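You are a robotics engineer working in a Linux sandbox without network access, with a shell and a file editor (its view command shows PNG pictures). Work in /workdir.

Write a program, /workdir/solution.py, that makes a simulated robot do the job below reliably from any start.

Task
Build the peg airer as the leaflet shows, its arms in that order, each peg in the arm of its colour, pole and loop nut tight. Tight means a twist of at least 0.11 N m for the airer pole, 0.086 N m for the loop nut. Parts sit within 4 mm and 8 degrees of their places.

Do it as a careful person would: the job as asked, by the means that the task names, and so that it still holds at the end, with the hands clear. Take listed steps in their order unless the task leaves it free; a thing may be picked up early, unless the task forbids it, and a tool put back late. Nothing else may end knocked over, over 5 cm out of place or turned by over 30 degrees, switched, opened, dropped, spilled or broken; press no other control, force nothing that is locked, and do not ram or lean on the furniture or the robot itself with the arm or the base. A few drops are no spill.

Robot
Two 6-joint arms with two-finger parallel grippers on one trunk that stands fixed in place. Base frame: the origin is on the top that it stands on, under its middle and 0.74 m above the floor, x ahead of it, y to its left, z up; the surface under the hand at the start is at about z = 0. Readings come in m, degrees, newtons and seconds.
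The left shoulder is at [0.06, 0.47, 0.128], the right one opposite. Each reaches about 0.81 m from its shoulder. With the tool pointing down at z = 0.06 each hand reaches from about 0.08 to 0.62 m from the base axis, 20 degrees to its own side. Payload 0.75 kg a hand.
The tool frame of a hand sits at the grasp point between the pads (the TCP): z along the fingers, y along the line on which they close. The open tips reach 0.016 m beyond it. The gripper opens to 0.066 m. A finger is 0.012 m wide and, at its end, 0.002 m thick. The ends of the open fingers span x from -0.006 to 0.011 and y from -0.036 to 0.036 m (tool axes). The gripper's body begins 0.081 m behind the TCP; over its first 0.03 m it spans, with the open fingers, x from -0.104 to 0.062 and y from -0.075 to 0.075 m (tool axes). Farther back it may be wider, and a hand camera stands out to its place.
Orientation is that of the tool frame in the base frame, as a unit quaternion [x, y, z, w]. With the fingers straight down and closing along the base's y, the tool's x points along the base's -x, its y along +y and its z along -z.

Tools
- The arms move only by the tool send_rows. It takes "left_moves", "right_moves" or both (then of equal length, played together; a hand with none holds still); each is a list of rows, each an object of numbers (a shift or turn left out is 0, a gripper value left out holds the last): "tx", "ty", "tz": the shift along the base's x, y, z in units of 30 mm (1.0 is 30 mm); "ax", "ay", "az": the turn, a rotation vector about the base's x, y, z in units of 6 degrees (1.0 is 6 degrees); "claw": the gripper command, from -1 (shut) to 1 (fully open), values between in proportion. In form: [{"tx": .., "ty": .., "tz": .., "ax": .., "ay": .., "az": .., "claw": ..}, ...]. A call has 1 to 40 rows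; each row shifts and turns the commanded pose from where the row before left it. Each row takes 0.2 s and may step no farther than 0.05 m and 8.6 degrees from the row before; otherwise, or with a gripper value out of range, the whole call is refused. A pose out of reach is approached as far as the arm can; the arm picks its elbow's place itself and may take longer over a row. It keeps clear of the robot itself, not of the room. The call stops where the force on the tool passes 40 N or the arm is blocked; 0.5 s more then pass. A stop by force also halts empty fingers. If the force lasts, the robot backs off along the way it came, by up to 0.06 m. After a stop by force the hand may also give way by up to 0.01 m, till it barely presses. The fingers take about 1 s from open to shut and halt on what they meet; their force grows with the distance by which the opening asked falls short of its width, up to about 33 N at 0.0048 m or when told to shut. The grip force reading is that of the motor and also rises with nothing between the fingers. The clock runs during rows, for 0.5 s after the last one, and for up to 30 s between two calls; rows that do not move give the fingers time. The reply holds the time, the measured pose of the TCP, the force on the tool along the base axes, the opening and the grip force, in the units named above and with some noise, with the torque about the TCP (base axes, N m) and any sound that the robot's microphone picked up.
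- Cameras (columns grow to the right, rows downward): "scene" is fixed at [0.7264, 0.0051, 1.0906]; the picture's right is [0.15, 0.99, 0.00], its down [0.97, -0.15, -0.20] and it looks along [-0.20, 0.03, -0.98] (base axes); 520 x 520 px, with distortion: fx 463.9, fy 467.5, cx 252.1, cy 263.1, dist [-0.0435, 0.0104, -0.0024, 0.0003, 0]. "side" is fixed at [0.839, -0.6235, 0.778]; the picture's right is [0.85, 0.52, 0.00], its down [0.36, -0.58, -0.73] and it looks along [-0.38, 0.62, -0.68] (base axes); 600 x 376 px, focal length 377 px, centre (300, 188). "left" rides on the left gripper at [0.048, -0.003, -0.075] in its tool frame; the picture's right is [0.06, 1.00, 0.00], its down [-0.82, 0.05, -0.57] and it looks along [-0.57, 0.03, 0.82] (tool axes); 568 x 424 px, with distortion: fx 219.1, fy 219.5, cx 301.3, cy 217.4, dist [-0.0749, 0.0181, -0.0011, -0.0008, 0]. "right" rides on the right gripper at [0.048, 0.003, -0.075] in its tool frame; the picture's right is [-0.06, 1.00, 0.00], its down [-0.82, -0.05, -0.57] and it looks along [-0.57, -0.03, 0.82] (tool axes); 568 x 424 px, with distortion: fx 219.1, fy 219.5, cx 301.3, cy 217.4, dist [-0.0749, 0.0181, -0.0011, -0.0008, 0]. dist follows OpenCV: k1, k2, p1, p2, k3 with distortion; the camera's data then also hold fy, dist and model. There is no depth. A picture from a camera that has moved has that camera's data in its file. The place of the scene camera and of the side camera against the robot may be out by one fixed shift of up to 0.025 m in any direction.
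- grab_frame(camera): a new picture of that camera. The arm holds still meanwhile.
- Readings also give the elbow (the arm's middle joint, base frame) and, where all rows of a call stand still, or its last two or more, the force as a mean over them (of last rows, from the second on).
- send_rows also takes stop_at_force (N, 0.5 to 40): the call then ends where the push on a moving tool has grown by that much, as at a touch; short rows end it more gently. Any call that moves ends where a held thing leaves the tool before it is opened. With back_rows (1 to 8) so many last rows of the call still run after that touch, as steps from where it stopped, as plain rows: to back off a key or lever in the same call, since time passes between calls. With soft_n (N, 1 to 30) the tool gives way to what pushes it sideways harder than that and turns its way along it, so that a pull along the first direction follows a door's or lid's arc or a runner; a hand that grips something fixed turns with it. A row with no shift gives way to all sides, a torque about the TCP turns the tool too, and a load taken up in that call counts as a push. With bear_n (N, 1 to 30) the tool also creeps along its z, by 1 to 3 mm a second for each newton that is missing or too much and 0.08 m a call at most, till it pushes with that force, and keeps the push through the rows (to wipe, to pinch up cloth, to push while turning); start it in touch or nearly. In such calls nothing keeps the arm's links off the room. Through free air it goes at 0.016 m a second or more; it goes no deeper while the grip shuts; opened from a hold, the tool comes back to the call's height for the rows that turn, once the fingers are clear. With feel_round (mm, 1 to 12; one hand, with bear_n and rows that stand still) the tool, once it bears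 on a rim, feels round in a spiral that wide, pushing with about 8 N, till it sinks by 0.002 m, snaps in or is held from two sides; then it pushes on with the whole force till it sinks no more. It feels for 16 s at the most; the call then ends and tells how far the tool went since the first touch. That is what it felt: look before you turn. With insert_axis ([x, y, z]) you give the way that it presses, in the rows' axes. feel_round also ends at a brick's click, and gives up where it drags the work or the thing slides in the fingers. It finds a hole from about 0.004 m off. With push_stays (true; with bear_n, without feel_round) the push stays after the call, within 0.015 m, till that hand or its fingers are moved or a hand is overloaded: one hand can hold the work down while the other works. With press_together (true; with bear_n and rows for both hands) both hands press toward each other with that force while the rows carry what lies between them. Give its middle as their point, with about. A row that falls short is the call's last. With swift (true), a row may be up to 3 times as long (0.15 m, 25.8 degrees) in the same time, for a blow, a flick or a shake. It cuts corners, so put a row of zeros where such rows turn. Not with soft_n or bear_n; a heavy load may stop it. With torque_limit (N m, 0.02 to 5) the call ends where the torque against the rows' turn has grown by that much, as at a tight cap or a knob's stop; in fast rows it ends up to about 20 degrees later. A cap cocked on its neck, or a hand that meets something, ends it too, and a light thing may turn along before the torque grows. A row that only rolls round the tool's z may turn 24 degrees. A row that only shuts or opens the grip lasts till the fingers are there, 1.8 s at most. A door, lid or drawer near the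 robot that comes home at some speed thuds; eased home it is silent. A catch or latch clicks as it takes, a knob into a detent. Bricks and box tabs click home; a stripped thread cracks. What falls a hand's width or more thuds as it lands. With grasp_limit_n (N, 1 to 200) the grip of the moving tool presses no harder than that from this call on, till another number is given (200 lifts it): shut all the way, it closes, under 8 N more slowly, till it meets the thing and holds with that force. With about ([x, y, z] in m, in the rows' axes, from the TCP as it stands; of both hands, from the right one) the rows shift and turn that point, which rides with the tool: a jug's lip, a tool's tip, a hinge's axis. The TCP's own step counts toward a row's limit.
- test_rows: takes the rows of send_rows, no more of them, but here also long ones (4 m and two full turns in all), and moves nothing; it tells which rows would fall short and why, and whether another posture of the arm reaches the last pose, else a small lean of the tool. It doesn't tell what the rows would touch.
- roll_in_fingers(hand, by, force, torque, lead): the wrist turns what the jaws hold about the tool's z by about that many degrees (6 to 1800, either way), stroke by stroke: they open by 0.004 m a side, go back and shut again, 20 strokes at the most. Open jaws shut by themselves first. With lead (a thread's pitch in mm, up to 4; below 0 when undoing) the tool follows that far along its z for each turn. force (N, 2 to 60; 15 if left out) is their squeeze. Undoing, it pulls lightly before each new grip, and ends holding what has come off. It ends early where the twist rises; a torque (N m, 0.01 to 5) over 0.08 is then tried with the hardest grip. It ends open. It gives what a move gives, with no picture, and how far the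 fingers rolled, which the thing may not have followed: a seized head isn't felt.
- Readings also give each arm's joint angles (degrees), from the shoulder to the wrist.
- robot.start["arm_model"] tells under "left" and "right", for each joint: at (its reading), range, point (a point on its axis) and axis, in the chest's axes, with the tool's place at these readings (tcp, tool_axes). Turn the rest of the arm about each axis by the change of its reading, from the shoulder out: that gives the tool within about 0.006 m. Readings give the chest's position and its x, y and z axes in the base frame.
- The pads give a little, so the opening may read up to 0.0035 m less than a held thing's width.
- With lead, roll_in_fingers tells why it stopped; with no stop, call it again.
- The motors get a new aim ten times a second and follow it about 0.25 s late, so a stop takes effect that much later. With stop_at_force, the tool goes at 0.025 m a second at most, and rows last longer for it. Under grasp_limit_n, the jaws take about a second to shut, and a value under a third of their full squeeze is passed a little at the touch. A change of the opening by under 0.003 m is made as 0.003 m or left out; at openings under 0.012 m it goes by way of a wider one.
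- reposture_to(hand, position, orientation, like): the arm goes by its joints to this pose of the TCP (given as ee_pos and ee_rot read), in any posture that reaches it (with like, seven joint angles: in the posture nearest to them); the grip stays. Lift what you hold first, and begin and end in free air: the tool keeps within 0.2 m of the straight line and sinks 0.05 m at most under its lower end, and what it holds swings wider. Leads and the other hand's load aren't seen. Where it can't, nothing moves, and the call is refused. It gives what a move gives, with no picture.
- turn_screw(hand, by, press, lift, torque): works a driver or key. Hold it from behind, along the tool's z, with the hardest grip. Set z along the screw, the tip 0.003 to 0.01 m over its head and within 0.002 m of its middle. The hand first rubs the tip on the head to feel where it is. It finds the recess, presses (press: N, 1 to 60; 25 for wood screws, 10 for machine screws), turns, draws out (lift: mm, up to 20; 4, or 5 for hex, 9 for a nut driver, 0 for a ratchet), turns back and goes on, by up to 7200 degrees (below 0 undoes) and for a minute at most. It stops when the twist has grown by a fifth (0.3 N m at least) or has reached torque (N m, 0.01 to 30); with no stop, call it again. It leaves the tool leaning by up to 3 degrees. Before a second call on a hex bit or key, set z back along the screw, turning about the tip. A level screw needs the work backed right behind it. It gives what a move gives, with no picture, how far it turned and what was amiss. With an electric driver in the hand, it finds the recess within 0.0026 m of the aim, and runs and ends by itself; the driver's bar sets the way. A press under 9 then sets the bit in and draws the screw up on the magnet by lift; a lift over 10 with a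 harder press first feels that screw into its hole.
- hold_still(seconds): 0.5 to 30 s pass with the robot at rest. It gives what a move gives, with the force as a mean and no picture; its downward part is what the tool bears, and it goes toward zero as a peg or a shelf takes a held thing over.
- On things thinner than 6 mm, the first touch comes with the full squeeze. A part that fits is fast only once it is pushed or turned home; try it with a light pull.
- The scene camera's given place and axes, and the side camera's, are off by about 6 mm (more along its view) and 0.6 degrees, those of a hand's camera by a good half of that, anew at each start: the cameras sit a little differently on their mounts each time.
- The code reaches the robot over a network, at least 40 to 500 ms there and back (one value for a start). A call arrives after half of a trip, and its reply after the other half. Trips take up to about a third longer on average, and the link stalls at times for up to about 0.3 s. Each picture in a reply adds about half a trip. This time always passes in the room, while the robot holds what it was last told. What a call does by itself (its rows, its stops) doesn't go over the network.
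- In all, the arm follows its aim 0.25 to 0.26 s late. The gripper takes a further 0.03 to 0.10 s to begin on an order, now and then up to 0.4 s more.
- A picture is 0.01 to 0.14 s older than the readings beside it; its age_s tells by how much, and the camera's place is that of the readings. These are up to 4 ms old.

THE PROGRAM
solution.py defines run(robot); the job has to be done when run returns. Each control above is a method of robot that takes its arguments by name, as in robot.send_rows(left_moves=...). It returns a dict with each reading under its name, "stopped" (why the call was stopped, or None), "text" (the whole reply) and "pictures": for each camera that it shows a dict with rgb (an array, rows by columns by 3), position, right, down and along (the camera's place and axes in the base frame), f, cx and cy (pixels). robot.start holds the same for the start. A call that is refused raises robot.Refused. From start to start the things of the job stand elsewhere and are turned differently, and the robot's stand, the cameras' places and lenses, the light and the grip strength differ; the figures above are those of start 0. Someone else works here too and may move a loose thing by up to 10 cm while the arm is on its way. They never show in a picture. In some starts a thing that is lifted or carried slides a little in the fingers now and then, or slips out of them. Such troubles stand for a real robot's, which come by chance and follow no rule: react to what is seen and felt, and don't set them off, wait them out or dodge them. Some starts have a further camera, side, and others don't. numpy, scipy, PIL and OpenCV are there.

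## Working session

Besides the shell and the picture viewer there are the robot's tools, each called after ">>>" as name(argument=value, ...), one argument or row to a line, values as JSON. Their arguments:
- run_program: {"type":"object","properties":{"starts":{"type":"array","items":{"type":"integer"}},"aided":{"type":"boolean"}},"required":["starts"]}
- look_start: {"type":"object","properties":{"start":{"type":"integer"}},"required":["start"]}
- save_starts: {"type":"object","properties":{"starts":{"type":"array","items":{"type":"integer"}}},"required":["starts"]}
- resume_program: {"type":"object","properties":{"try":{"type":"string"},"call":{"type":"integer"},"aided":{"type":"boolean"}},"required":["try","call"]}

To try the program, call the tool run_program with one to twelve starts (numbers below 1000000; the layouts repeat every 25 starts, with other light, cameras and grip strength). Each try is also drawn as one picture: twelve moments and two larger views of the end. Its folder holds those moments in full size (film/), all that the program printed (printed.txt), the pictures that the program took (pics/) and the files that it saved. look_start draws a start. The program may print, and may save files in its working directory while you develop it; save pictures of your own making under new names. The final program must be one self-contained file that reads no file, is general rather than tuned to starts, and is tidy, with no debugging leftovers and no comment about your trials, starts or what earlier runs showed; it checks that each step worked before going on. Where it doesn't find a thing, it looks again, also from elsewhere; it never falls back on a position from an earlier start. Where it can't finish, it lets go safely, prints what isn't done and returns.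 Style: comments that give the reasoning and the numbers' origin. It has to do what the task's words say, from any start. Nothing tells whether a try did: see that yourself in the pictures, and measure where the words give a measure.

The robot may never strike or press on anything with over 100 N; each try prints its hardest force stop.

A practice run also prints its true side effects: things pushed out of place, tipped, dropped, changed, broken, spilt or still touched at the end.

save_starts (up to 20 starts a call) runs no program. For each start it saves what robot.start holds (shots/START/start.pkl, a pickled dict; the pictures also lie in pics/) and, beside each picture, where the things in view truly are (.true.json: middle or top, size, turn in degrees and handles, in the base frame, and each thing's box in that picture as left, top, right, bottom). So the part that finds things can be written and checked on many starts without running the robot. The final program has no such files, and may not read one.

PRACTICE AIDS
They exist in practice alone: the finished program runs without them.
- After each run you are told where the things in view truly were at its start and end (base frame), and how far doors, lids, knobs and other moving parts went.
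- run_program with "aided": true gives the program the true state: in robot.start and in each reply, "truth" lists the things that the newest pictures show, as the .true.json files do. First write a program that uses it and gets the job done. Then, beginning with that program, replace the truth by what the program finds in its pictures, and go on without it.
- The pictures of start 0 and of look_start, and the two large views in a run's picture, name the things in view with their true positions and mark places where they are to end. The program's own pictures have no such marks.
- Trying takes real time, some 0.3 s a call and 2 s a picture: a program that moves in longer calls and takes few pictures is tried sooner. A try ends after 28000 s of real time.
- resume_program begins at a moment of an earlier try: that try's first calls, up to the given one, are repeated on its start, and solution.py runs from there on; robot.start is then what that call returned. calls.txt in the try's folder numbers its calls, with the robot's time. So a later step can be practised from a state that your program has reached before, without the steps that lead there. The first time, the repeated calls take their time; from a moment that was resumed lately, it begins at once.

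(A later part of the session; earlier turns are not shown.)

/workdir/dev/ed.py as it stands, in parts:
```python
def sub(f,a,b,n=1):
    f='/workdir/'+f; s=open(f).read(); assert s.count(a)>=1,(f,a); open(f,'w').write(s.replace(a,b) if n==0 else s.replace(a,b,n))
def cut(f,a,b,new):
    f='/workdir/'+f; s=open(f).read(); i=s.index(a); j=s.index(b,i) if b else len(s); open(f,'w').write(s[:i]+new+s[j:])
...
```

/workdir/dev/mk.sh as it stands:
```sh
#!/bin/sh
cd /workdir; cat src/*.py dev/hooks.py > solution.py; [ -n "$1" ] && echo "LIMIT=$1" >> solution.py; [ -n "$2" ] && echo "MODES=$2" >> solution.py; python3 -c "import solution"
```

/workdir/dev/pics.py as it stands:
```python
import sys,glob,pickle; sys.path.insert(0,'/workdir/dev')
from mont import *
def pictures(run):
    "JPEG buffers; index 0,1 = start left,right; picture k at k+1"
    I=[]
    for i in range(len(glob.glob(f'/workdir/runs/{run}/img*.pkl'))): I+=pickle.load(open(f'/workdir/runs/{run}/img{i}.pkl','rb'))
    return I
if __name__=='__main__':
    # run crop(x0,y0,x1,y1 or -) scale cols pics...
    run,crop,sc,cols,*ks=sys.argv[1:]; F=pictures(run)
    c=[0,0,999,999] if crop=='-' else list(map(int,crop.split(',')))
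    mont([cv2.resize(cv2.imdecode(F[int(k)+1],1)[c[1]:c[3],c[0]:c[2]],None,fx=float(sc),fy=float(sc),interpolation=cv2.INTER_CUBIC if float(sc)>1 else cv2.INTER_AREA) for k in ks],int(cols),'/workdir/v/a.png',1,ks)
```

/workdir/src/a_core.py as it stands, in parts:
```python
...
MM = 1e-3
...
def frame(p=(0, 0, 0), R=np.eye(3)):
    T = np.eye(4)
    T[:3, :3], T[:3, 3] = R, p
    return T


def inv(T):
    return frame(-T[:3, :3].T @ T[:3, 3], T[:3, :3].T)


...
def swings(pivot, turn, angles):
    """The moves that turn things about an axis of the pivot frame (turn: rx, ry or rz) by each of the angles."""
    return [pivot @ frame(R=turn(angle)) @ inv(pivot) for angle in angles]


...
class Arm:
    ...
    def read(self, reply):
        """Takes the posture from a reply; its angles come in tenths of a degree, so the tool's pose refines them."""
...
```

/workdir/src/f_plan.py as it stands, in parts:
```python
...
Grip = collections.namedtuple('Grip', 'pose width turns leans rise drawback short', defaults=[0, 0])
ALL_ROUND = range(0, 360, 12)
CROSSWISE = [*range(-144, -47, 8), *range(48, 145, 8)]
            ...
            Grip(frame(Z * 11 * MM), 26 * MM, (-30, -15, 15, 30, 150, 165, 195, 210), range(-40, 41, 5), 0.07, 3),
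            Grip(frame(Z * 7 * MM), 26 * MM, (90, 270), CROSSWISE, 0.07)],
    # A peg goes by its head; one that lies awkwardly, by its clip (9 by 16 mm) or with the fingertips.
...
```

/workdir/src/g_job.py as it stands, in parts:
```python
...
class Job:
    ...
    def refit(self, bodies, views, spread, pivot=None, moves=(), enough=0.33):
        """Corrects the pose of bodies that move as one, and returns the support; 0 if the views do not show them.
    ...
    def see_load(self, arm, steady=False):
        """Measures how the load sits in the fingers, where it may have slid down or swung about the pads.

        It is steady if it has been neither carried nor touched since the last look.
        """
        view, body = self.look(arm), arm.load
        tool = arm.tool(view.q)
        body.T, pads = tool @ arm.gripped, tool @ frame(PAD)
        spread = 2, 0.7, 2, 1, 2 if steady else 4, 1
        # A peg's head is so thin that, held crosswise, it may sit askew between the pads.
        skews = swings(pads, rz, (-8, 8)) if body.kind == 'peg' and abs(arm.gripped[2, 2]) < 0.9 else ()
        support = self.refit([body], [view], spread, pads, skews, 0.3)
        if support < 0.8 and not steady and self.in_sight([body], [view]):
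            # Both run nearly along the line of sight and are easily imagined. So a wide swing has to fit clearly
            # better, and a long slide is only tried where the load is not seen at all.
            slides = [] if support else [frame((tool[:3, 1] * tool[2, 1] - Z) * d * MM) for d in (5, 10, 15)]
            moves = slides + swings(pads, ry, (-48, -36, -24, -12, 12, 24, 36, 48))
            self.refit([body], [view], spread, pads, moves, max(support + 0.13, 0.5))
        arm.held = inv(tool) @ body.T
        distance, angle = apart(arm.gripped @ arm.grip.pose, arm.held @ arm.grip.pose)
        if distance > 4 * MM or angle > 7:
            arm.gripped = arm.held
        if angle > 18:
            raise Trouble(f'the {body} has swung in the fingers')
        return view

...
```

```bash
cd /workdir && sed -n 481,935p src/g_job.py
```

```text
            if not plan:
                break
            taker, way, stop = plan
            if self.take(taker, body, way):
                taker.chances = 2 * (stop is None)
                self.withdraw(taker)
                if stop is None:
                    return
                self.put_down(taker, stop)
        body.strayed = True
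        raise Trouble(f'the {body} cannot be picked up')

    def line_up(self, arm, base, offset):
        """Brings the load to 5 mm over the rim of its place, which is given in the frame of the base.

        Returns that place as it was turned, and the point of the load that meets the rim: a peg's shank, or the bottom
        of any other part.
        """
        clear, rim, _ = SEATS[arm.load.kind]
        arm.chances -= 1
        goal = upright(base.T @ offset)
        offset = offset @ inv(goal) @ self.carry(arm, goal, clear + HOVER)
        arm.retreat = HOVER * Z
        # Load and base are measured twice on the way down, each time in one picture, so that the arm's errors cancel.
        views, guess = [], base.T
        for heights in ([clear], [rim]) if clear == rim else ([clear, rim + 4 * MM], [rim]):
            views.append(self.see_load(arm, steady=bool(views)))
            base.T = guess
            self.see_base(base, views, goal[:3, 3])
            goal = upright(base.T @ offset)
            for height in heights:
                over = shifted(goal, (height + 5 * MM) * Z)
                distance, angle = apart(arm.tool() @ arm.held, over)
                if distance > 4 * MM or angle > 1.5:
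                    arm.line(over @ inv(arm.held))
                arm.retreat = (clear + HOVER - height) * Z
        lead = Z * (clear - rim)
        arm.settle(apply(arm.held, lead), apply(over, lead), height=2.5 * MM)
        arm.retreat = (clear + HOVER) * Z
        return offset, lead

    def insert(self, arm, base, offset):
        """Sets the load in at its place, given in the frame of the base, and returns that place as it was turned."""
        body = arm.load
        clear, rim, floor = SEATS[body.kind]
        offset, lead = self.line_up(arm, base, offset)
        place = apply(upright(base.T @ offset), lead)
        met = arm.seat(apply(arm.held, lead), place, place[2] + rim, place[2] + floor,
                       (4.5 if body.kind == 'arm' else 7) * MM, (4 if base.kind == 'arm' else 6) * MM)
        view = self.see_load(arm)
        if base.kind == 'arm':
            self.see_bar(base, [view])
        off = apply(body.T, lead) - apply(base.T @ offset, lead)
        note('  height', off / MM, met)
        # A part that sits on the rim is still high; a peg may lean in its ring, since pressing will right it.
        leeway = 7 * MM if base.kind == 'arm' else max(3 * MM, 0.3 * (rim - floor))
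        if not met or norm(off[:2]) > 9 * MM or off[2] > floor + leeway:
            arm.retreat = (clear + HOVER - off[2]) * Z
            raise Trouble(f'the {body} did not go in')
        arm.retreat = max(clear + HOVER, arm.grip.rise) * Z
        return offset

    def hang_up(self, arm, hole):
        """Lets a peg drop into the rack once its shank is 4 mm in; fingers that touched the rack would drag it."""
        peg, rack = arm.load, self.scene.rack
        offset, shank = self.line_up(arm, rack, inv(rack.T) @ hole)
        mouth = apply(rack.T @ offset, SEATS['peg'].clear * Z)
        if arm.seat(apply(arm.held, shank), mouth, rim=mouth[2], floor=0, press=5 * MM, widest=4 * MM, beyond=4 * MM):
            raise Trouble(f'the {peg} did not go in')
        self.let_go(arm)
        peg.T = rack.T @ offset

    def persist(self, step, *arguments):
        """Runs a step; after a mishap it backs the hands off and runs it again."""
        self.scene.shunned = []
        for tries_left in range(5, -1, -1):
            try:
                for arm in self.arms:
                    self.back_off(arm)
                if self.scene.rack.strayed:
                    self.search(self.scene.rack)
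                for arm in self.arms:
                    if arm.load and arm.chances <= 0:
                        self.unload(arm)
                if self.foot.strayed:
                    self.find_airer()
                return step(*arguments)
            except Trouble as trouble:
                note('TROUBLE', trouble)
                self.mishaps += 1
                self.scene.shunned.append(self.bound_for)
                if not tries_left or self.mishaps > 25:
                    raise

    def back_off(self, arm):
        """Frees a hand from wherever a step left it."""
        if arm.load is self.foot:
            arm.load = None
        if arm.has_slipped():
            self.set_back(arm)
        if arm.retreat is not None:
            if not arm.load:
                arm.jaws(arm.width + 0.012)
            self.withdraw(arm)

    def mount(self, arm, body, base):
        """Fetches a part, sets it in on its base, and checks that it stays there."""
        if body in self.built:
            return
        note('mount', body)
        goal = self.place(body, base)
        if body not in (arm.load, arm.other.load):
            self.fetch(arm, body, goal)
        # A bar that was picked up from its side or back goes to the other hand, and comes back the right way up.
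        if arm.load is body and arm.grip.drawback == np.inf:
            self.hand_over(arm, RELAYS)
        if arm.other.load is body:
            self.hand_over(arm.other, self.scene.mounts(arm, body, goal, SEATS[body.kind].clear + HOVER))
        self.places[body] = self.places[base] @ self.insert(arm, base, inv(self.places[base]) @ self.places[body])
        self.built.append(body)
        if body.kind in ('pole', 'nut', 'peg'):
            self.loose.add(body)
        self.let_go(arm)
        self.inspect([self.look(arm)])

    # ------------------------------------------------------------ the steps

    def drag_foot(self):
        """Slides the foot, which is laid out too far away to build on, to the work spot."""
        foot, stud = self.foot, GRIPS['foot'][0].pose[:3, 3]
        for attempt in range(8):
            gap = (self.scene.canopy.T - foot.T)[:3, 3] * [1, 1, 0]
            note('drag', gap / MM)
            # It may stop a little short, but hardly any nearer to the leaflet.
            if norm(gap + 2 * MM * X) < (5 + 0.7 * attempt) * MM:
                return
            arm, way, goal = self.scene.drag(self.arms, foot, gap)
            if not self.take(arm, foot, way):
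                continue
            for _ in range(6):
                gap = (goal - apply(arm.tool() @ arm.held, stud)) * [1, 1, 0]
                # The 8 mm stud reads about 7 mm; less means that it is working its way out of the pads.
                if norm(gap) > 1.5 * MM and arm.width > 6.3 * MM:
                    n = int(norm(gap) / (7 * MM)) + 1
                    path = [arm.joints(shifted(arm.tool(), gap * k / n)) for k in range(1, n + 1)]
                    arm.steer([arm.aim + q - arm.q for q in path[:9] if q is not None], 1)
            self.let_go(arm)
            foot.T = frame(apply(foot.T, stud) * [1, 1, 0])
            if not self.refit([foot], [self.look(arm)], (4, 4, 0, 0, 0, 0), enough=0.5):
                self.search(foot)
        raise Trouble('the foot cannot be brought within reach of both hands')

    def clear_spot(self):
        """Moves the pegs that the airer would stand over or shut in, while they can still be reached."""
        scene, grip = self.scene, GRIPS['peg'][0]
        spot = scene.canopy.T[:3, 3]
        for peg in sorted(self.pegs, key=lambda peg: -peg.T[2, 2] - norm(peg.T[:3, 3] - spot)):
            out = norm((apply(peg.T, peg.points) - spot)[:, :2]).min()
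            with scene.imagining(present=[scene.canopy]):
                shut_in = out < 0.15 or out < 0.22 and all(way.cost > 8 for way in scene.picks(self.left, peg, grip))
            if out < 0.22: note('near', peg, out / MM, shut_in)
            if shut_in:
                self.shift(peg)

    def screw(self, body, stroke, whole):
        """Screws the pole or the nut down in strokes of the wrist, till it is tight.

        Its thread takes about whole degrees in all. Tightness much earlier than that would be a jam.
        """
        arm, grip = self.left, GRIPS[body.kind][0]
        starts = [grasp(grip, turn, 0) for turn in grip.turns if arm.joints(body.T @ grasp(grip, turn, 0)) is not None]
        if not starts:
            raise Trouble(f'the {body} is out of reach')
        hold = min(starts, key=lambda hold: abs(arm.joints(body.T @ hold)[5] + stroke / 2 - 20))
        self.hover(arm, arm.raised(body.T @ hold, grip.rise - SEATS[body.kind].floor), body)
        T = upright(body.T) @ hold
        arm.jaws(grip.width + 0.022)
        arm.retreat = grip.rise * Z
        axis = np.r_[body.T[:2, 3], (self.places[body] @ grip.pose)[2, 3] + 2.5 * MM]
        arm.line(shifted(T, axis - apply(T, PAD * Z)))
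        torques = [0]
        for _ in range(20):
            arm.settle(PAD * Z, axis, 1.3 * MM, 2.5 * MM)
            arm.pinch(body, grip.width)
            turns, centres = [], []
            while arm.aim[5] < stroke / 2 - 5 and not tight(torques):
                # The last stretch goes in small steps, so as not to overtighten. Each stroke first bears down a little.
                free = torques[-1] < 0.14 and self.turned[body] < whole - 150
                step = min(48 if free else 15, stroke / 2 - arm.aim[5])
                arm.roll(step, 0 if turns else arm.lowering(4 * MM))
                self.turned[body] += step
                turns.append(arm.q[5])
                torques.append(arm.reply[arm.name + '_moment'][2])
                centres.append(apply(arm.tool(), PAD * Z) - axis)
            note('  stroke', arm.width / MM, np.mean(centres, 0) / MM, torques[-len(centres):], self.turned[body])
            arm.jaws(grip.width + 0.022)
            self.places[body] = frame(self.places[body][:3, 3], rz(bearing((inv(self.foot.T) @ arm.tool())[:3, 0])))
            self.stand_airer(self.foot.T)
            if tight(torques):
                break
            if len(turns) > 3:
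                # A wrist that is off the thread's axis is pulled round in a circle; the next stroke moves toward its
                # middle.
                swing = np.exp(-1j * DEG * np.array(turns))
                middle = np.linalg.lstsq(np.c_[swing ** 0, swing], np.array(centres) @ [1, 1j, 0], rcond=None)[0][0]
                axis[:2] += np.clip([0.6 * middle.real, 0.6 * middle.imag], -2 * MM, 2 * MM)
            arm.roll(-stroke, arm.lowering(-4 * MM, 0))
        if not tight(torques) or self.turned[body] < 0.45 * whole:
            raise Trouble(f'the {body} does not screw down')
        print(f'The {body} is screwed down with {np.mean(torques[-2:]):.2f} N m.')
        self.loose.discard(body)
        self.withdraw(arm)
        self.inspect([self.look(arm)])

    def turn_hub(self, bar, by):
        """Pushes the bar round with the shut fingers, 0.1 m from the pole; clockwise, which cannot loosen the pole."""
        arm, scene = self.right, self.scene
        start = bearing(bar.T[:3, 0])
        # The fingers come down 16 degrees behind the bar, and touch it at 6.
        spots = [self.foot.T[:3, 3] + rz(start + a) @ [0.1, 0, 0.135] for a in np.linspace(16, 6 - by, 22)]
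        sweeps = np.array([[frame(P, pointing(heading, lean)) @ frame(-PAD) for P in spots]
                           for heading in range(0, 360, 20) for lean in range(-40, 41, 10)])
        costs = scene.costs(arm, sweeps[:, 0], [0.05 * Z] * len(sweeps), 0)
        with scene.imagining(set(self.bars) & set(self.built)):
            costs += sum(scene.costs(arm, sweeps[:, k], [0.05 * Z] * len(sweeps), 0) for k in (7, 14, 21))
        note('turn hub', by, costs.min(), costs.argmin())
        if costs.min() == np.inf:
            raise Trouble('the hub cannot be turned')
        tools = list(sweeps[costs.argmin()])
        self.move(arm, arm.joints(shifted(tools[0], 0.05 * Z)))
        arm.jaws(0)
        arm.retreat = 0.05 * Z
        arm.line(tools[0])
        # Should the sweep break off, the airer has to be looked for again.
        self.foot.strayed = True
        arm.follow([arm.joints(T) for T in tools + tools[-2:-4:-1]])
        self.foot.strayed = False
        self.stand_airer(self.foot.T @ frame(R=rz(-by)))
        self.withdraw(arm)
        self.inspect([self.look(arm)])

    def fit_pole(self):
        if self.pole not in self.built and apart(self.foot.T, self.scene.canopy.T)[0] > 0.015:
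            self.drag_foot()
        self.mount(self.left, self.pole, self.foot)
        self.screw(self.pole, 300, 1100)

    def handy_pocket(self):
        """The direction of the pocket that the right hand fills best."""
        directions = range(240, 300, 5)
        pockets = [frame(self.foot.T[:3, 3], rz(d)) @ self.places[self.bars[0]] for d in directions]
        costs = [min(then.min() for _, then in self.scene.mounts(self.right, self.bars[0], T, 0.03)) for T in pockets]
        note('direction', np.array(costs))
        return directions[2 + np.argmin(np.convolve(np.minimum(costs, 20), np.ones(5), 'valid'))]

    def fit_hub(self, direction):
        """Sets the hub on the pole with a pocket in that direction."""
        if self.hub not in self.built:
            self.stand_airer(frame(self.foot.T[:3, 3], rz(direction)))
        self.mount(self.left, self.hub, self.pole)

    def fit_bar(self, direction):
        """Fits the next bar in the leaflet's order, after turning the hub till its pocket lies in that direction."""
        def ahead(bar):
            """How far clockwise the bar's pocket has to go, from -25 to 335 degrees."""
            return wrap(bearing(self.place(bar, self.foot)[:3, 0]) - direction - 155) + 155

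        bar = self.right.load or next(bar for bar in self.bars if bar not in self.built)
        for _ in range(7):
            handles = [bar for bar in self.bars if bar in self.built]
            if not handles:
                # The first bar may have any pocket, so it takes the nearest.
                self.stand_airer(self.foot.T @ frame(R=rz(-72 * round(ahead(bar) / 72))))
            if ahead(bar) < 12 or not handles or self.right.load:
                return self.mount(self.right, bar, self.hub)
            handle = min(handles, key=ahead)
            self.turn_hub(handle, min(ahead(bar), 72 + ahead(handle), 85))
        raise Trouble('the hub does not turn')

    def fit_nut(self):
        self.mount(self.left, self.nut, self.disc)
        # Strokes of half a turn bring the fingers back to either side of the loop.
        self.screw(self.nut, 180, 2200)

    def reach_head(self, arm, peg, T, retreat, alone=True):
        """Puts the open fingers round the head of a peg in its ring, and returns where that head is when it is home."""
        self.hover(arm, shifted(T, retreat), peg, alone)
        head = apply(peg.T, HEAD)
        arm.jaws(HEAD_WIDTH + 0.014)
        arm.retreat = retreat
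        arm.line(shifted(T, head + MM * Z - apply(T, PAD)))
        arm.settle(PAD, head, height=1.5 * MM)
        return apply(self.place(peg, self.mates[peg]), HEAD)

    def press_pair(self, peg):
        """Presses the peg home while the other hand does the same to one across the airer.

        A peg takes 5 to 25 N, and 10 N on one ring alone would tip the airer over. Both are held by the head, which
        keeps them from jamming askew. The push grows in steps, and only a second try goes to the top of that range.
        """
        arms, k, hardest = [self.right, self.left], self.pegs.index(peg), 28 if self.tries[peg] else 20
        options = []
        for partner in self.pegs[k - 2], self.pegs[k - 3]:
            for pair in (peg, partner), (partner, peg):
                cost, holds = self.scene.presses(arms, pair, [self.place(peg, self.foot) for peg in pair])
                options.append((cost + 2 * (partner not in self.loose), pair, holds))
        cost, pair, holds = min(options, key=first)
        note('press', *pair, np.array([o[0] for o in options]), [round(np.arccos(-T[2, 2]) / DEG) for T, _ in holds or ()])
        if cost == np.inf:
            raise Trouble(f'the {peg} cannot be pressed home')
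        homes = {}
        for arm, peg, hold in reversed(list(zip(arms, pair, holds))):
            homes[arm] = self.reach_head(arm, peg, *hold, alone=arm is self.left)
        for arm, peg in zip(arms, pair):
            arm.pinch(peg, HEAD_WIDTH)
            _, rim, floor = homes[arm][2] + np.array(SEATS['peg'])
            height = apply(arm.tool(), PAD)[2]
            if height > rim + 2 * MM:
                # A peg that is caught by its clip is first stood up and let down onto its push fit.
                arm.settle(PAD, np.r_[homes[arm][:2], height], height=4 * MM)
                arm.seat(PAD, homes[arm], rim, floor, 4 * MM, 4 * MM)
        # The bars bend under the push, so a head that is home reads 2 mm low; that hand then eases off by 5 N.
        bear, proud = [arm.pressing(PAD) for arm in arms], np.full(2, np.inf)
        for force in range(4, hardest + 1, 4):
            before = proud
            proud = np.array([bear[k](force - 5 * (before[k] < -2 * MM)) - homes[arms[k]][2] for k in (0, 1)])
            note('  proud', proud / MM, [arm.width for arm in arms])
            if max(before + proud) < -2.5 * MM:
                break
        self.tries.update(pair)
        self.askew = {}
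        for arm in arms:
            arm.steer(arm.aims([arm.q]))
        for arm in arms:
            arm.jaws(HEAD_WIDTH + 0.014)
        for arm in arms:
            self.withdraw(arm)
        for arm, peg in zip(arms, pair):
            self.check_peg(peg, [self.look(arm)])
        peek(self, pair)

    def check_peg(self, peg, views):
        """Notes whether the peg is home, if the views show it; the limits keep inside the task's 4 mm and 8 degrees."""
        self.see_airer(views)
        if self.in_sight([peg], views) and self.see_peg(peg, views):
            proud = apply(peg.T - self.place(peg, self.mates[peg]), HEAD)[2]
            note('  home?', peg, proud / MM, np.arccos(peg.T[2, 2]) / DEG)
            (self.loose.add if proud > 2.2 * MM or peg.T[2, 2] < np.cos(7 * DEG) else self.loose.discard)(peg)
        self.stand_airer(self.foot.T)

    def fit_peg(self):
        """Sets the next peg into the ring of its colour or, once all are in, presses one home."""
        missing = [peg for peg in self.pegs if peg not in self.built]
        if missing:
            # Taking up a lying peg may nudge the tray, which would topple one that stands beyond it off the table.
            # So the upright ones go first, from the far edge inward.
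            peg = self.left.load or max(missing, key=lambda peg: (peg.strayed, peg.T[2, 2] + peg.T[0, 3]))
            self.mount(self.left, peg, self.mates[peg])
        else:
            self.press_pair(min((peg for peg in self.pegs if peg in self.loose), key=self.tries.__getitem__))

    def pegs_to_do(self):
        return any(peg not in self.built or peg in self.loose and self.tries[peg] < 3 for peg in self.pegs)

    def check_all(self):
        """Looks the whole airer over from above the nut, in three directions, and notes what is left to put right."""
        arm, views = self.left, []
        nut = self.nut.T[:3, 3]
        above = arm.joints(arm.raised(frame(nut, pointing(bearing(nut - arm.shoulder))), 0.08))
        for roll in (-120, 0, 120):
            self.move(arm, None if above is None else above + JOINT[5] * roll)
            views.append(self.look(arm))
        self.inspect(views)
        for peg in self.pegs:
            self.check_peg(peg, views)
        # A bar can swing 4 degrees in its pocket, which is 9 mm at its ring and over 4 mm at its middle. The pockets
        # are hidden now, so the tongues' mean shift tells the hub's turn; the nut has dragged them 0.2 mm clockwise.
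        poses = []
        for bar in self.bars:
            place = bar.T
            if self.refit([bar], views, (1, 2, 1, 0.5, 0.5, 4), place, swings(place, rz, (-3, 3))):
                poses.append(inv(place) @ bar.T)
            bar.T = place
        if len(poses) == len(self.bars):
            hub_turn = (np.mean([T[1, 3] for T in poses]) + 0.2 * MM) / POCKET
            skews = {bar: (T[1, 0] - hub_turn) * RING for bar, T in zip(self.bars, poses)}
            note('skew', np.array(list(skews.values())) / MM)
            self.askew = {bar: skew for bar, skew in skews.items() if abs(skew) > 2.7 * MM and self.tries[bar] < 2}

    def straighten(self):
        """Swings each skewed bar back into line with its pocket, by the head of its peg."""
        while self.askew:
            bar, skew = self.askew.popitem()
            peg = self.mates[bar]
            self.tries[bar] += 1
            options = [(*self.scene.presses([arm], [peg], [self.place(peg, self.foot)]), arm) for arm in self.arms]
            _, holds, arm = min(options, key=first)
            note('straighten', bar, skew / MM, arm.name)
            if holds:
                home = self.reach_head(arm, peg, *holds[0])
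                point = apply(inv(arm.tool()), home) * [1, 0, 1]
                arm.pinch(peg, HEAD_WIDTH)
                arm.settle(point, home - skew * bar.T[:3, 1], 0.7 * MM, 4 * MM)
                arm.jaws(HEAD_WIDTH + 0.014)
                self.withdraw(arm)
                self.stand_airer(self.foot.T)

    def build(self):
        """The steps, in the leaflet's order."""
        scene = self.scene
        self.survey()
        spy('survey', self)
        standing = [apply(thing.T, thing.points) for thing in scene.things] + [[arm.shoulder for arm in self.arms]]
        scene.table = Delaunay(np.concatenate(standing)[:, :2])
        scene.canopy = Body('canopy', None, frame(scene.work_spot(self.arms, self.leaflet, self.trays)))
        note('spot', scene.canopy.T[:3, 3] / MM)
        self.persist(self.clear_spot)
        self.persist(self.drag_foot)
        self.persist(self.fit_pole)
        direction = self.handy_pocket()
        self.persist(self.fit_hub, direction)
        while set(self.bars) - set(self.built):
            self.persist(self.fit_bar, direction)
        self.persist(self.mount, self.left, self.disc, self.hub)
        self.persist(self.fit_nut)
        while self.pegs_to_do() or self.askew:
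            while self.pegs_to_do():
                self.persist(self.fit_peg)
            self.persist(self.straighten)
            self.persist(self.check_all)

    def finish(self):
        """Empties the hands, brings them clear and says what is not done."""
        # The second round is for a hand that met a mishap, or had the other one in its way.
        for last_round, arm in itertools.product((False, True), self.arms):
            try:
                self.back_off(arm)
                if arm.load:
                    self.unload(arm)
                self.move(arm, PARK, False)
            except Trouble as trouble:
                if last_round:
                    print(f'The {arm.name} hand is not clear: {trouble}.')
        for part in self.pole, self.hub, *self.bars, self.disc, self.nut, *self.pegs:
            if part not in self.built or part in self.loose:
                print(f'Not done: the {part} is not {"fast" if part in self.built else "fitted"}.')


def run(robot):
    job = Job(robot)
    try:
        job.build()
    except Trouble as trouble:
        print(f'Stopped, because {trouble}.')
    job.finish()
```

```bash
cd /workdir && cat dev/dry.py dev/drydrop.py; sed -n 1,60p dev/replay.py
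```

```text
exec(open('/workdir/dev/off.py').read())
import traceback
spy=peek=lambda *a:None
def steer(self,aims,rest=0,most=0): self.aim=aims[-1]; self.q=self.aim.copy(); self.reply['left_moment']=[0,0,.3*(J.turned[J.nut]>2200 if J.nut in J.built else J.turned[J.pole]>1100)]
PLAY=PLAY*0
Arm.steer=steer
def jaws(self,w):
    self.width=min(w,OPEN)
    if w==0:
        d,w=min((norm((t.T@g.pose)[:3,3]-apply(self.tool(),PAD)),g.width) for t in J.scene.things for g in GRIPS.get(t.kind,()))
        if d<.01: self.width=w
    return self.width
Arm.jaws=jaws
def seat(self,point,place,rim,floor,*a,**k):
    self.line(shifted(self.tool(),np.r_[place[:2],floor or rim-.005]-apply(self.tool(),point))); return 'beyond' not in k
Arm.seat=seat
fit=lambda *a,**k:(1,50)
Job.in_sight=lambda s,b,v:True
ST['n']=0; Job.see_airer=lambda s,v:s.stand_airer(s.foot.T)
class V_: pass
def look(self,arm):
    if not arm.load: arm.jaws(OPEN)
    v=V_(); v.q=arm.q; return v
Job.check_peg=lambda s,p,v:(s.loose.discard(p),s.stand_airer(s.foot.T)); Job.look=look; Job.inspect=lambda s,a:s.stand_airer(s.foot.T); Job.search=lambda s,b:0
def job(run):
    global J,note
    out=[]; note=lambda *a:out.append(' '.join(str(np.round(x,2)) if isinstance(x,(np.ndarray,float)) else str(x) for x in a)) if a[0].strip() not in ('settle','refit','grip','stroke','mount','drag','height','proud','bear') else 0
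    class R: start=pickle.load(open(f'runs/{run}/log.pkl','rb'))[0]
    J=Job(R); t0=time.time()
    for a,c in zip(J.arms,pickle.load(open(f'cache/{run}.pkl','rb'))[0]): a.cal=c; a.sag=np.zeros(6); a.q=a.aim=PARK.copy()
    def survey():
        W=pickle.load(open(f'cache/{run}.world','rb')); J.leaflet=Body(*W[0]); J.places.update({p:frame(R=rz(72*k))@frame([o,0,h]) for P,o,h in ((J.bars,POCKET,.116),(J.pegs,POCKET+RING,.0835)) for k,p in enumerate(P)})
        J.scene.things=[J.leaflet,J.foot,J.disc,J.hub,J.pole,J.nut,*J.trays,*J.bars,*J.pegs]
        for b in J.scene.things: b.T=[w[2] for w in W if w[:2]==(b.kind,b.colour)][0]
    J.survey=survey
    try: J.build(); J.finish(); res='OK'
    except Exception as e: res='FAIL '+(str(e) if isinstance(e,Trouble) else traceback.format_exc()[-260:])
    open(f'cache/{run}.dry','w').write('\n'.join(out))
    short=[o for o in dict.fromkeys(out) if o.startswith(('TROUBLE','press'))]
    return f'{run[9:]} t{time.time()-t0:.0f} {res} via {sum("via" in o for o in out)} {short}'
if 'drop' in sys.argv[0]: job=None
runs=[r for r in survey_runs() if len(sys.argv)<2 or r[9:] in sys.argv[1:]]
if job: print('\n'.join(pmap(job,runs)))
exec(open('/workdir/dev/dry.py').read())
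def case(a):
    global J,note
    kind,rest,seed=a; rng=np.random.default_rng(seed); run=survey_runs()[rng.integers(26)]
    out=[]; note=lambda *a:out.append(' '.join(str(np.round(x,2 if np.size(x)==1 else 0)) if isinstance(x,(np.ndarray,float)) else str(x).strip() for x in a)) if a[0].strip() in ('direct','via','TROUBLE','meet') else 0
    class R: start=pickle.load(open(f'runs/{run}/log.pkl','rb'))[0]
    J=Job(R); t0=time.time(); S=J.scene
    for a,c in zip(J.arms,pickle.load(open(f'cache/{run}.pkl','rb'))[0]): a.cal=c; a.sag=np.zeros(6); a.q=a.aim=PARK.copy()
    W=pickle.load(open(f'cache/{run}.world','rb')); J.leaflet=Body(*W[0]); J.places.update({p:frame(R=rz(72*k))@frame([o,0,h]) for P,o,h in ((J.bars,POCKET,.116),(J.pegs,POCKET+RING,.0835)) for k,p in enumerate(P)})
    S.things=[J.leaflet,J.foot,J.disc,J.hub,J.pole,J.nut,*J.trays,*J.bars,*J.pegs]
    for b in S.things: b.T=[w[2] for w in W if w[:2]==(b.kind,b.colour)][0]
    S.table=Delaunay(np.concatenate([apply(t.T,t.points) for t in S.things]+[[a.shoulder for a in J.arms]])[:,:2])
    S.canopy=Body('canopy',None,frame(S.work_spot(J.arms,J.leaflet,J.trays))); spot=S.canopy.T[:3,3]; J.foot.T=frame(spot)
    order=[J.pole,J.hub,*J.bars,J.disc,J.nut,*J.pegs]; b={'arm':J.bars[rng.integers(5)],'peg':J.pegs[rng.integers(5)]}.get(kind) or getattr(J,kind)
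    for p in J.pegs:
        if norm((p.T[:3,3]-spot)[:2])<.17: p.T=frame([.3,.55,0])
    d=J.handy_pocket(); J.built+=order[:order.index(b)]; J.stand_airer(frame(spot,rz(d-72*(J.bars.index(b) if kind=='arm' else 4))))
    pose=RESTS[kind][rest][0]; src=b.T[:3,3]*[1,1,0]; c=apply(pose,b.points).mean(0)*[1,1,0]
    while True:
        P=src+(spot-src)*rng.uniform(0,.4)+np.r_[rng.normal(0,.04,2),0]; T=frame(P,rz(rng.uniform(0,360)))@frame(-c)@pose; T=shifted(T,-Z*apply(T,b.points)[:,2].min())
        for h in (0,.004,.024 if kind=='arm' else 0):
            g=S.body_gaps(b,[shifted(T,Z*h)]).min()
            if g>-.5*MM: break
        if -.5*MM<g<3*MM: b.T=shifted(T,Z*h); break
    start=b.T; arm=J.right if kind=='arm' else J.left; base={'pole':J.foot,'hub':J.pole,'arm':J.hub,'disc':J.hub,'nut':J.disc}.get(kind) or J.bars[J.pegs.index(b)]
    if os.environ.get('WHY'):
        for g in GRIPS[kind]:
            w=S.picks(arm,b,g); print(seed,'picks',sorted({(g.turns[x.turn],g.leans[x.lean]) for x in w}),S.lifts(b,.05*Z))
        print('yaw',bearing(b.T[:3,0]),'places',[[p[0][:2,3].round(2).tolist() for p in S.free_places(b,[arm],r)] for r in STOPS[kind][1:2]])
        globals()['note']=print
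    try: J.mount(arm,b,base); res='OK'
    except Exception as e: res='FAIL '+(str(e) if isinstance(e,Trouble) else traceback.format_exc()[-260:])
    return f"{seed} {run[9:]} {b} r{rest} at {(P[:2]/MM).round()} h{h} d{norm((P-arm.shoulder)[:2]):.2f} t{time.time()-t0:.0f} {res} {[o.replace(str(b),'') for o in out]}"
if __name__=='__main__':
    kind,rests,n=sys.argv[1:4]; s0=int(sys.argv[4]) if len(sys.argv)>4 else 0
    print('\n'.join(pmap(case,[(kind,int(rests[i%len(rests)]),i) for i in range(s0,s0+int(n))])))
exec(open('/workdir/dev/off.py').read())
from pics import pictures
def trace(run):
    "per call: dict(n,name,q,aim,T(nominal),rows,reply)"
    f,R=pickle.load(open(f'runs/{run}/rec.pkl','rb'))[:2]
    A={n:Arm(None,n,f) for n in ('left','right')}; C={n:a.nominal(a.q) for n,a in A.items()}; out=[None]
    for n,k,r in R:
        name=k.get('hand') or k.get('camera') or ('left' if 'left_moves' in k else 'right'); a=A[name]; rows=k.get(name+'_moves',[])
        if n=='reposture_to': C[name]=frame(k['position'],Rotation.from_quat(k['orientation']).as_matrix())
        for w in rows:
            g=lambda *s:np.array([w.get(x,0) for x in s]); C[name]=frame(C[name][:3,3]+g('tx','ty','tz')*.03,Rotation.from_rotvec(g('ax','ay','az')*6*DEG).as_matrix()@C[name][:3,:3])
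        if n!='grab_frame': a.read(r)
        out.append(dict(n=n,name=name,q=a.q,aim=a.joints(C[name],.6058),T=a.nominal(a.q),rows=rows,r=r,w=a.width))
    return out
def show(O,i,j):
    for k in range(i,j+1):
        o=O[k]
        if o['n']=='grab_frame': print(k,'pic'); continue
        print(k,f"{o['r']['clock']:.1f}",len(o['rows']),((o['T']-O[j]['T'])[:3,3]/MM).round(1),'dq',(o['q']-O[j]['q']).round(2)[:5],'aim-q',None if o['aim'] is None else (o['aim']-o['q']).round(2)[:5],round(o['w']/MM,1))
    print('q',O[j]['q'].round())
def views_of(run):
    "all views of a recorded run (index = picture number), with truth in the robot's calibrated frame"
    f,R=pickle.load(open(f'runs/{run}/rec.pkl','rb'))[:2]; F=pictures(run); rd=lambda b:cv2.imdecode(b,1)[:,:,::-1]
    A={n:Arm(None,n,f) for n in ('left','right')}
    for i,n in enumerate(A): View(A[n],dict(f['pictures'][n],rgb=rd(F[i])))
    V=[None]
    for c,(n,k,r) in enumerate(R):
        name=k.get('hand') or k.get('camera') or ('left' if 'left_moves' in k else 'right')
        if n=='grab_frame':
            v=View(A[name],dict(r['pictures'][name],rgb=rd(F[len(V)+1]))); v.truth={t['name']:t for t in r.get('truth',())}; v.call=c+1; v.k=len(V); V.append(v)
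        else: A[name].read(r)
    for a,c in zip(A.values(),pickle.load(open(f'runs/{run}/snap.pkl','rb'))[-1]['cal']): a.cal=c
    for v in V[1:]: v.place()
    return V
MID={'parts tray':(0,0,.037),'arm tray':(0,0,.012),'arm':(.068,0,.016),'peg':(0,0,.038),'foot':(0,0,.016),'hub':(0,0,.0185),'disc':(0,0,.006),'nut':(0,0,.025),'pole':(0,0,.076)}
def true_body(t,G):
    k=t['name'].split()[-1]; c={'foot':'slate','disc':'slate','hub':'white','nut':'white','pole':'white'}.get(k,t['name'].split()[0])
    if k in MID: return Body(k,c,G@frame(t['centre'],rz(t['yaw']-18*(k=='hub')))@frame(-np.array(MID[k])))
def truth_frame(run,V):
    cf=f'cache/{run}.G'
    if not os.path.exists(cf):
        T={}; [T.update(v.truth) for v in V[1:25]]; P=[];Q=[]
        for n in ('airer foot','airer hub','red airer arm','blue airer arm','loop nut'):
            b=true_body(T[n],np.eye(4)); c=b.T[:2,3]; find(b,V[1:25],[],c-.04,c+.04); P.append(T[n]['centre']); Q.append(apply(b.T,MID[b.kind]))
        pickle.dump(rigid(np.array(P),np.array(Q)),open(cf,'wb'))
    return pickle.load(open(cf,'rb'))
def full_runs(): return sorted(d[5:-8] for d in glob.glob('runs/0[3-9]*/rec.pkl'))
def matches(v,b,others=(),k=3,size=400,centre=None):
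    im=cv2.resize(v.rgb[:,:,::-1],None,fx=k,fy=k,interpolation=cv2.INTER_CUBIC)
    P,along,out,*rest=b.outline(v,others); uv=v.project(P); t=unit(v.project(P+along*1e-4)-uv); n=t[:,::-1]*[-1,1]; n*=np.sign(np.sum(n*(v.project(P+out*1e-4)-uv),1))[:,None]
    miss,worth=edge_search(v,uv,n,b.colour,rest[0]==Metal,2)
    for p,m,w in zip(uv,miss,worth): cv2.circle(im,tuple(np.round(((p+.5)*k-.5)*16).astype(int).tolist()),22,(0,0,0) if w<=.08 else (0,255,0) if abs(m)<1.2 else (255,0,255),-1,cv2.LINE_AA,4)
    return cv2.getRectSubPix(im,(size,size),tuple((((uv.min(0)+uv.max(0))/2+.5)*k).tolist()))
def history(run,*names):
    f,R=pickle.load(open(f'runs/{run}/rec.pkl','rb'))[:2]; p=0; last={}
    for c,(n,k,r) in enumerate(R):
        if n!='grab_frame': continue
        p+=1
        for t in r.get('truth',()):
            if any(x in t['name'] for x in names):
```

```bash
cd /workdir && cat > /tmp/e1.py <<'EOF'
exec(open('/workdir/dev/ed.py').read())
cut(G,"            # Both run nearly along the line of sight","        arm.held = inv(tool) @ body.T",
"""            # A swing runs nearly along the line of sight and is easily imagined, so it has to fit clearly better.
            moves = swings(pads, ry, (-48, -36, -24, -12, 12, 24, 36, 48))
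            self.refit([body], [view], spread, pads, moves, max(support + 0.13, 0.5))
""")
sub(F,"""            Grip(frame(Z * 7 * MM), 26 * MM, (90, 270), CROSSWISE, 0.07)],""",
"""            Grip(frame(Z * 7 * MM), 26 * MM, (90, 270), CROSSWISE, 0.07),
            Grip(frame(Z * 7 * MM), 26 * MM, ALL_ROUND, CROSSWISE, 0.05, np.inf)],""")
EOF
python3 /tmp/e1.py && cat dev/off.py && sed -n 60,120p dev/replay.py && sh dev/mk.sh 3200 && (python3 dev/dry.py > /tmp/dry_all.txt 2>&1 &) 
```

```text
import os; os.environ['OMP_NUM_THREADS']=os.environ['OPENBLAS_NUM_THREADS']='1'
import sys,glob,time,json,itertools; sys.path.insert(0,'/workdir/dev'); os.chdir('/workdir')
for _f in sorted(glob.glob('src/*.py'))+['dev/aid.py']: exec(compile(open(_f).read(),_f,'exec'))
from mont import mont
import tr
SC=np.r_[[MM]*3,[DEG]*8,[MM]*3,[DEG]*3]
def survey_runs(): return sorted([d[5:-8] for d in glob.glob('runs/02[7-9]_*/log.pkl')],key=lambda d:int(d.split('start')[1]))
def load(run):
    S,L=pickle.load(open(f'runs/{run}/log.pkl','rb')); A={n:Arm(None,n,S) for n in ('left','right')}; V=[]; T={t['name']:t for t in S['truth']}
    rd=lambda f:cv2.imread(f)[:,:,::-1]
    for n in A: View(A[n],dict(S['pictures'][n],rgb=rd(f'runs/{run}/pics/000_{n}.png')))
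    F=[f for f in sorted(glob.glob(f'runs/{run}/pics/*.png')) if '000_' not in f.split('/')[-1]]
    for f,(n,r,g) in zip(F,L):
        A[n].read(r); v=View(A[n],dict(g['pictures'][n],rgb=rd(f))); v.truth={t['name']:t for t in g['truth']}; T.update(v.truth); V.append(v)
    return list(A.values()),V,T
def cached(run,redo=False):
    A,V,T=load(run); f=f'cache/{run}.pkl'
    if redo or not os.path.exists(f):
        P=calibrate(A,V); pickle.dump(([a.cal for a in A],P),open(f,'wb'))
    C,P=pickle.load(open(f,'rb'))
    for a,c in zip(A,C): a.cal=c
    for v in V: v.place()
    return A,V,T,P
def pmap(f,X):
    import multiprocessing as mp; cv2.setNumThreads(0)
    with mp.get_context('fork').Pool(2) as p: return p.map(f,X,1)
def bodies_from(T):
    B={}
    for n,t in T.items():
        F=frame(t['centre'][:2]+[t['foot_top_z'][0]],rz(t['yaw'])); k=n.split()[-1]; c=n.split()[0]
        if t['tilt']>5 or k=='leaflet': continue
        if k=='tray': k=n[6:]; c='grey'; F=F@frame(R=rz(-90*(k=='parts tray')))
        if k=='arm': F=F@frame([-.068,0,0])
        if k=='hub': F=F@frame(R=rz(-18))
        B[n]=Body(k,{'foot':'slate','disc':'slate','hub':'white','nut':'white','pole':'white'}.get(k,c),F)
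    return B
def rigid(P,Q):
    "2D rigid transform taking P to Q"
    p,q=P[:,:2].mean(0),Q[:,:2].mean(0); a=np.angle(np.sum(((Q[:,:2]-q)@[1,1j])*np.conj((P[:,:2]-p)@[1,1j]))); R=rz(a/DEG)
    return frame(np.r_[q,0]-R@np.r_[p,0],R)
def overlay(v,B,others=(),k=2,box=None):
    im=cv2.resize(v.rgb[:,:,::-1],None,fx=k,fy=k,interpolation=cv2.INTER_CUBIC)
    for b in B:
        for p in v.project(b.outline(v,others)[0]): cv2.circle(im,tuple(np.round(((p+.5)*k-.5)*16).astype(int).tolist()),14,(0,0,0),-1,cv2.LINE_AA,4)
    if box is not None: im=cv2.getRectSubPix(im,(box[1],box[1]),tuple(((v.project(box[0])+.5)*k).tolist()))
    return im
            if any(x in t['name'] for x in names):
                s=np.r_[t['centre'],t['tilt']/2000]; o=last.get(t['name'])
                if o is None or abs(s-o[0]).max()>.0025: print('p',None if o is None else o[1],p,'c',c+1,t['name'],t['centre'],t['yaw'],t['tilt'])
                last[t['name']]=s,p
_RUNS={}
def job_at(run,k):
    "the Job as it was when picture k was taken, and that view"
    if run not in _RUNS: _RUNS.clear(); _RUNS[run]=views_of(run),pickle.load(open(f'runs/{run}/snap.pkl','rb')),pickle.load(open(f'runs/{run}/rec.pkl','rb'))[0]
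    V,S,f=_RUNS[run]; s=S[k-1]; v=V[k]
    class R: start=f
    J=Job(R); B={str(b):b for b in [J.foot,J.disc,J.hub,J.pole,J.nut,*J.trays,*J.bars,*J.pegs,Body('leaflet','paper')]}
    J.places.update({p:frame(R=rz(72*i))@frame([o,0,h]) for P,o,h in ((J.bars,POCKET,.116),(J.pegs,POCKET+RING,.0835)) for i,p in enumerate(P)})
    for kind,c,T in s['things']: b=B[f'{c} {kind}']; b.T=T; J.scene.things.append(b)
    J.built=[B[n] for n in s['built']]; J.loose={B[n] for n in s['loose']}; J.leaflet=B['paper leaflet']
    if 'places' in s: J.places={B[n]:T for n,T in s['places'].items()}
    J.arms=[J.left,J.right]=sorted({w.arm for w in V[1:25]},key=lambda a:a.name); a=v.arm; a.q=v.q; a.width=v.width; a.load=B.get(s['load']); a.gripped=a.held=s['gripped']
    if a.load: a.grip=GRIPS[a.load.kind][0]
    J.look=lambda arm:v; J.B=B; J.by=s['by']; J.G=s['G']; J.V=V
    return J,v
def truth_of(v,b): return next((t for n,t in v.truth.items() if n.endswith(b.kind) and (b.colour not in COLOURS or b.colour in n)),None)
def err(J,v,b):
    t=truth_of(v,b)
    return t and (((apply(J.G@b.T,MID[b.kind])-t['centre'])/MM).round(1).tolist(),round(np.arccos(min(b.T[2,2],1))/DEG),t['tilt'])
def snaps(run): return pickle.load(open(f'runs/{run}/snap.pkl','rb'))
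spy=lambda *a:0
def both(v,B,others,c,k=2.5,size=330):
    im=cv2.resize(v.rgb[:,:,::-1],None,fx=k,fy=k,interpolation=cv2.INTER_CUBIC)
    for b,col in zip(B,((0,0,0),(255,255,255))):
        for p in v.project(b.outline(v,others)[0]): cv2.circle(im,tuple(np.round(((p+.5)*k-.5)*16).astype(int).tolist()),22,col,-1,cv2.LINE_AA,4)
    return cv2.getRectSubPix(im,(size,size),tuple(((v.project(c)+.5)*k).tolist()))
def relight(v,k,cast=(1,1,1),blur=0):
    lin=(v.rgb/255.)**2.2
    if blur: lin=cv2.GaussianBlur(lin,(0,0),blur)
    v.rgb=np.uint8(np.clip(lin*k*np.array(cast),0,1)**(1/2.2)*255+.5)
    dark=v.rgb[(v.clear==0)&(v.rgb.max(2)<110)&(v.rgb.max(2)>20)].mean(0)
    v.gain=np.float32((dark.mean()*np.array([1.04,1,.98])/dark)**.85); v.smooth=cv2.GaussianBlur(v.rgb,(0,0),.6)
```

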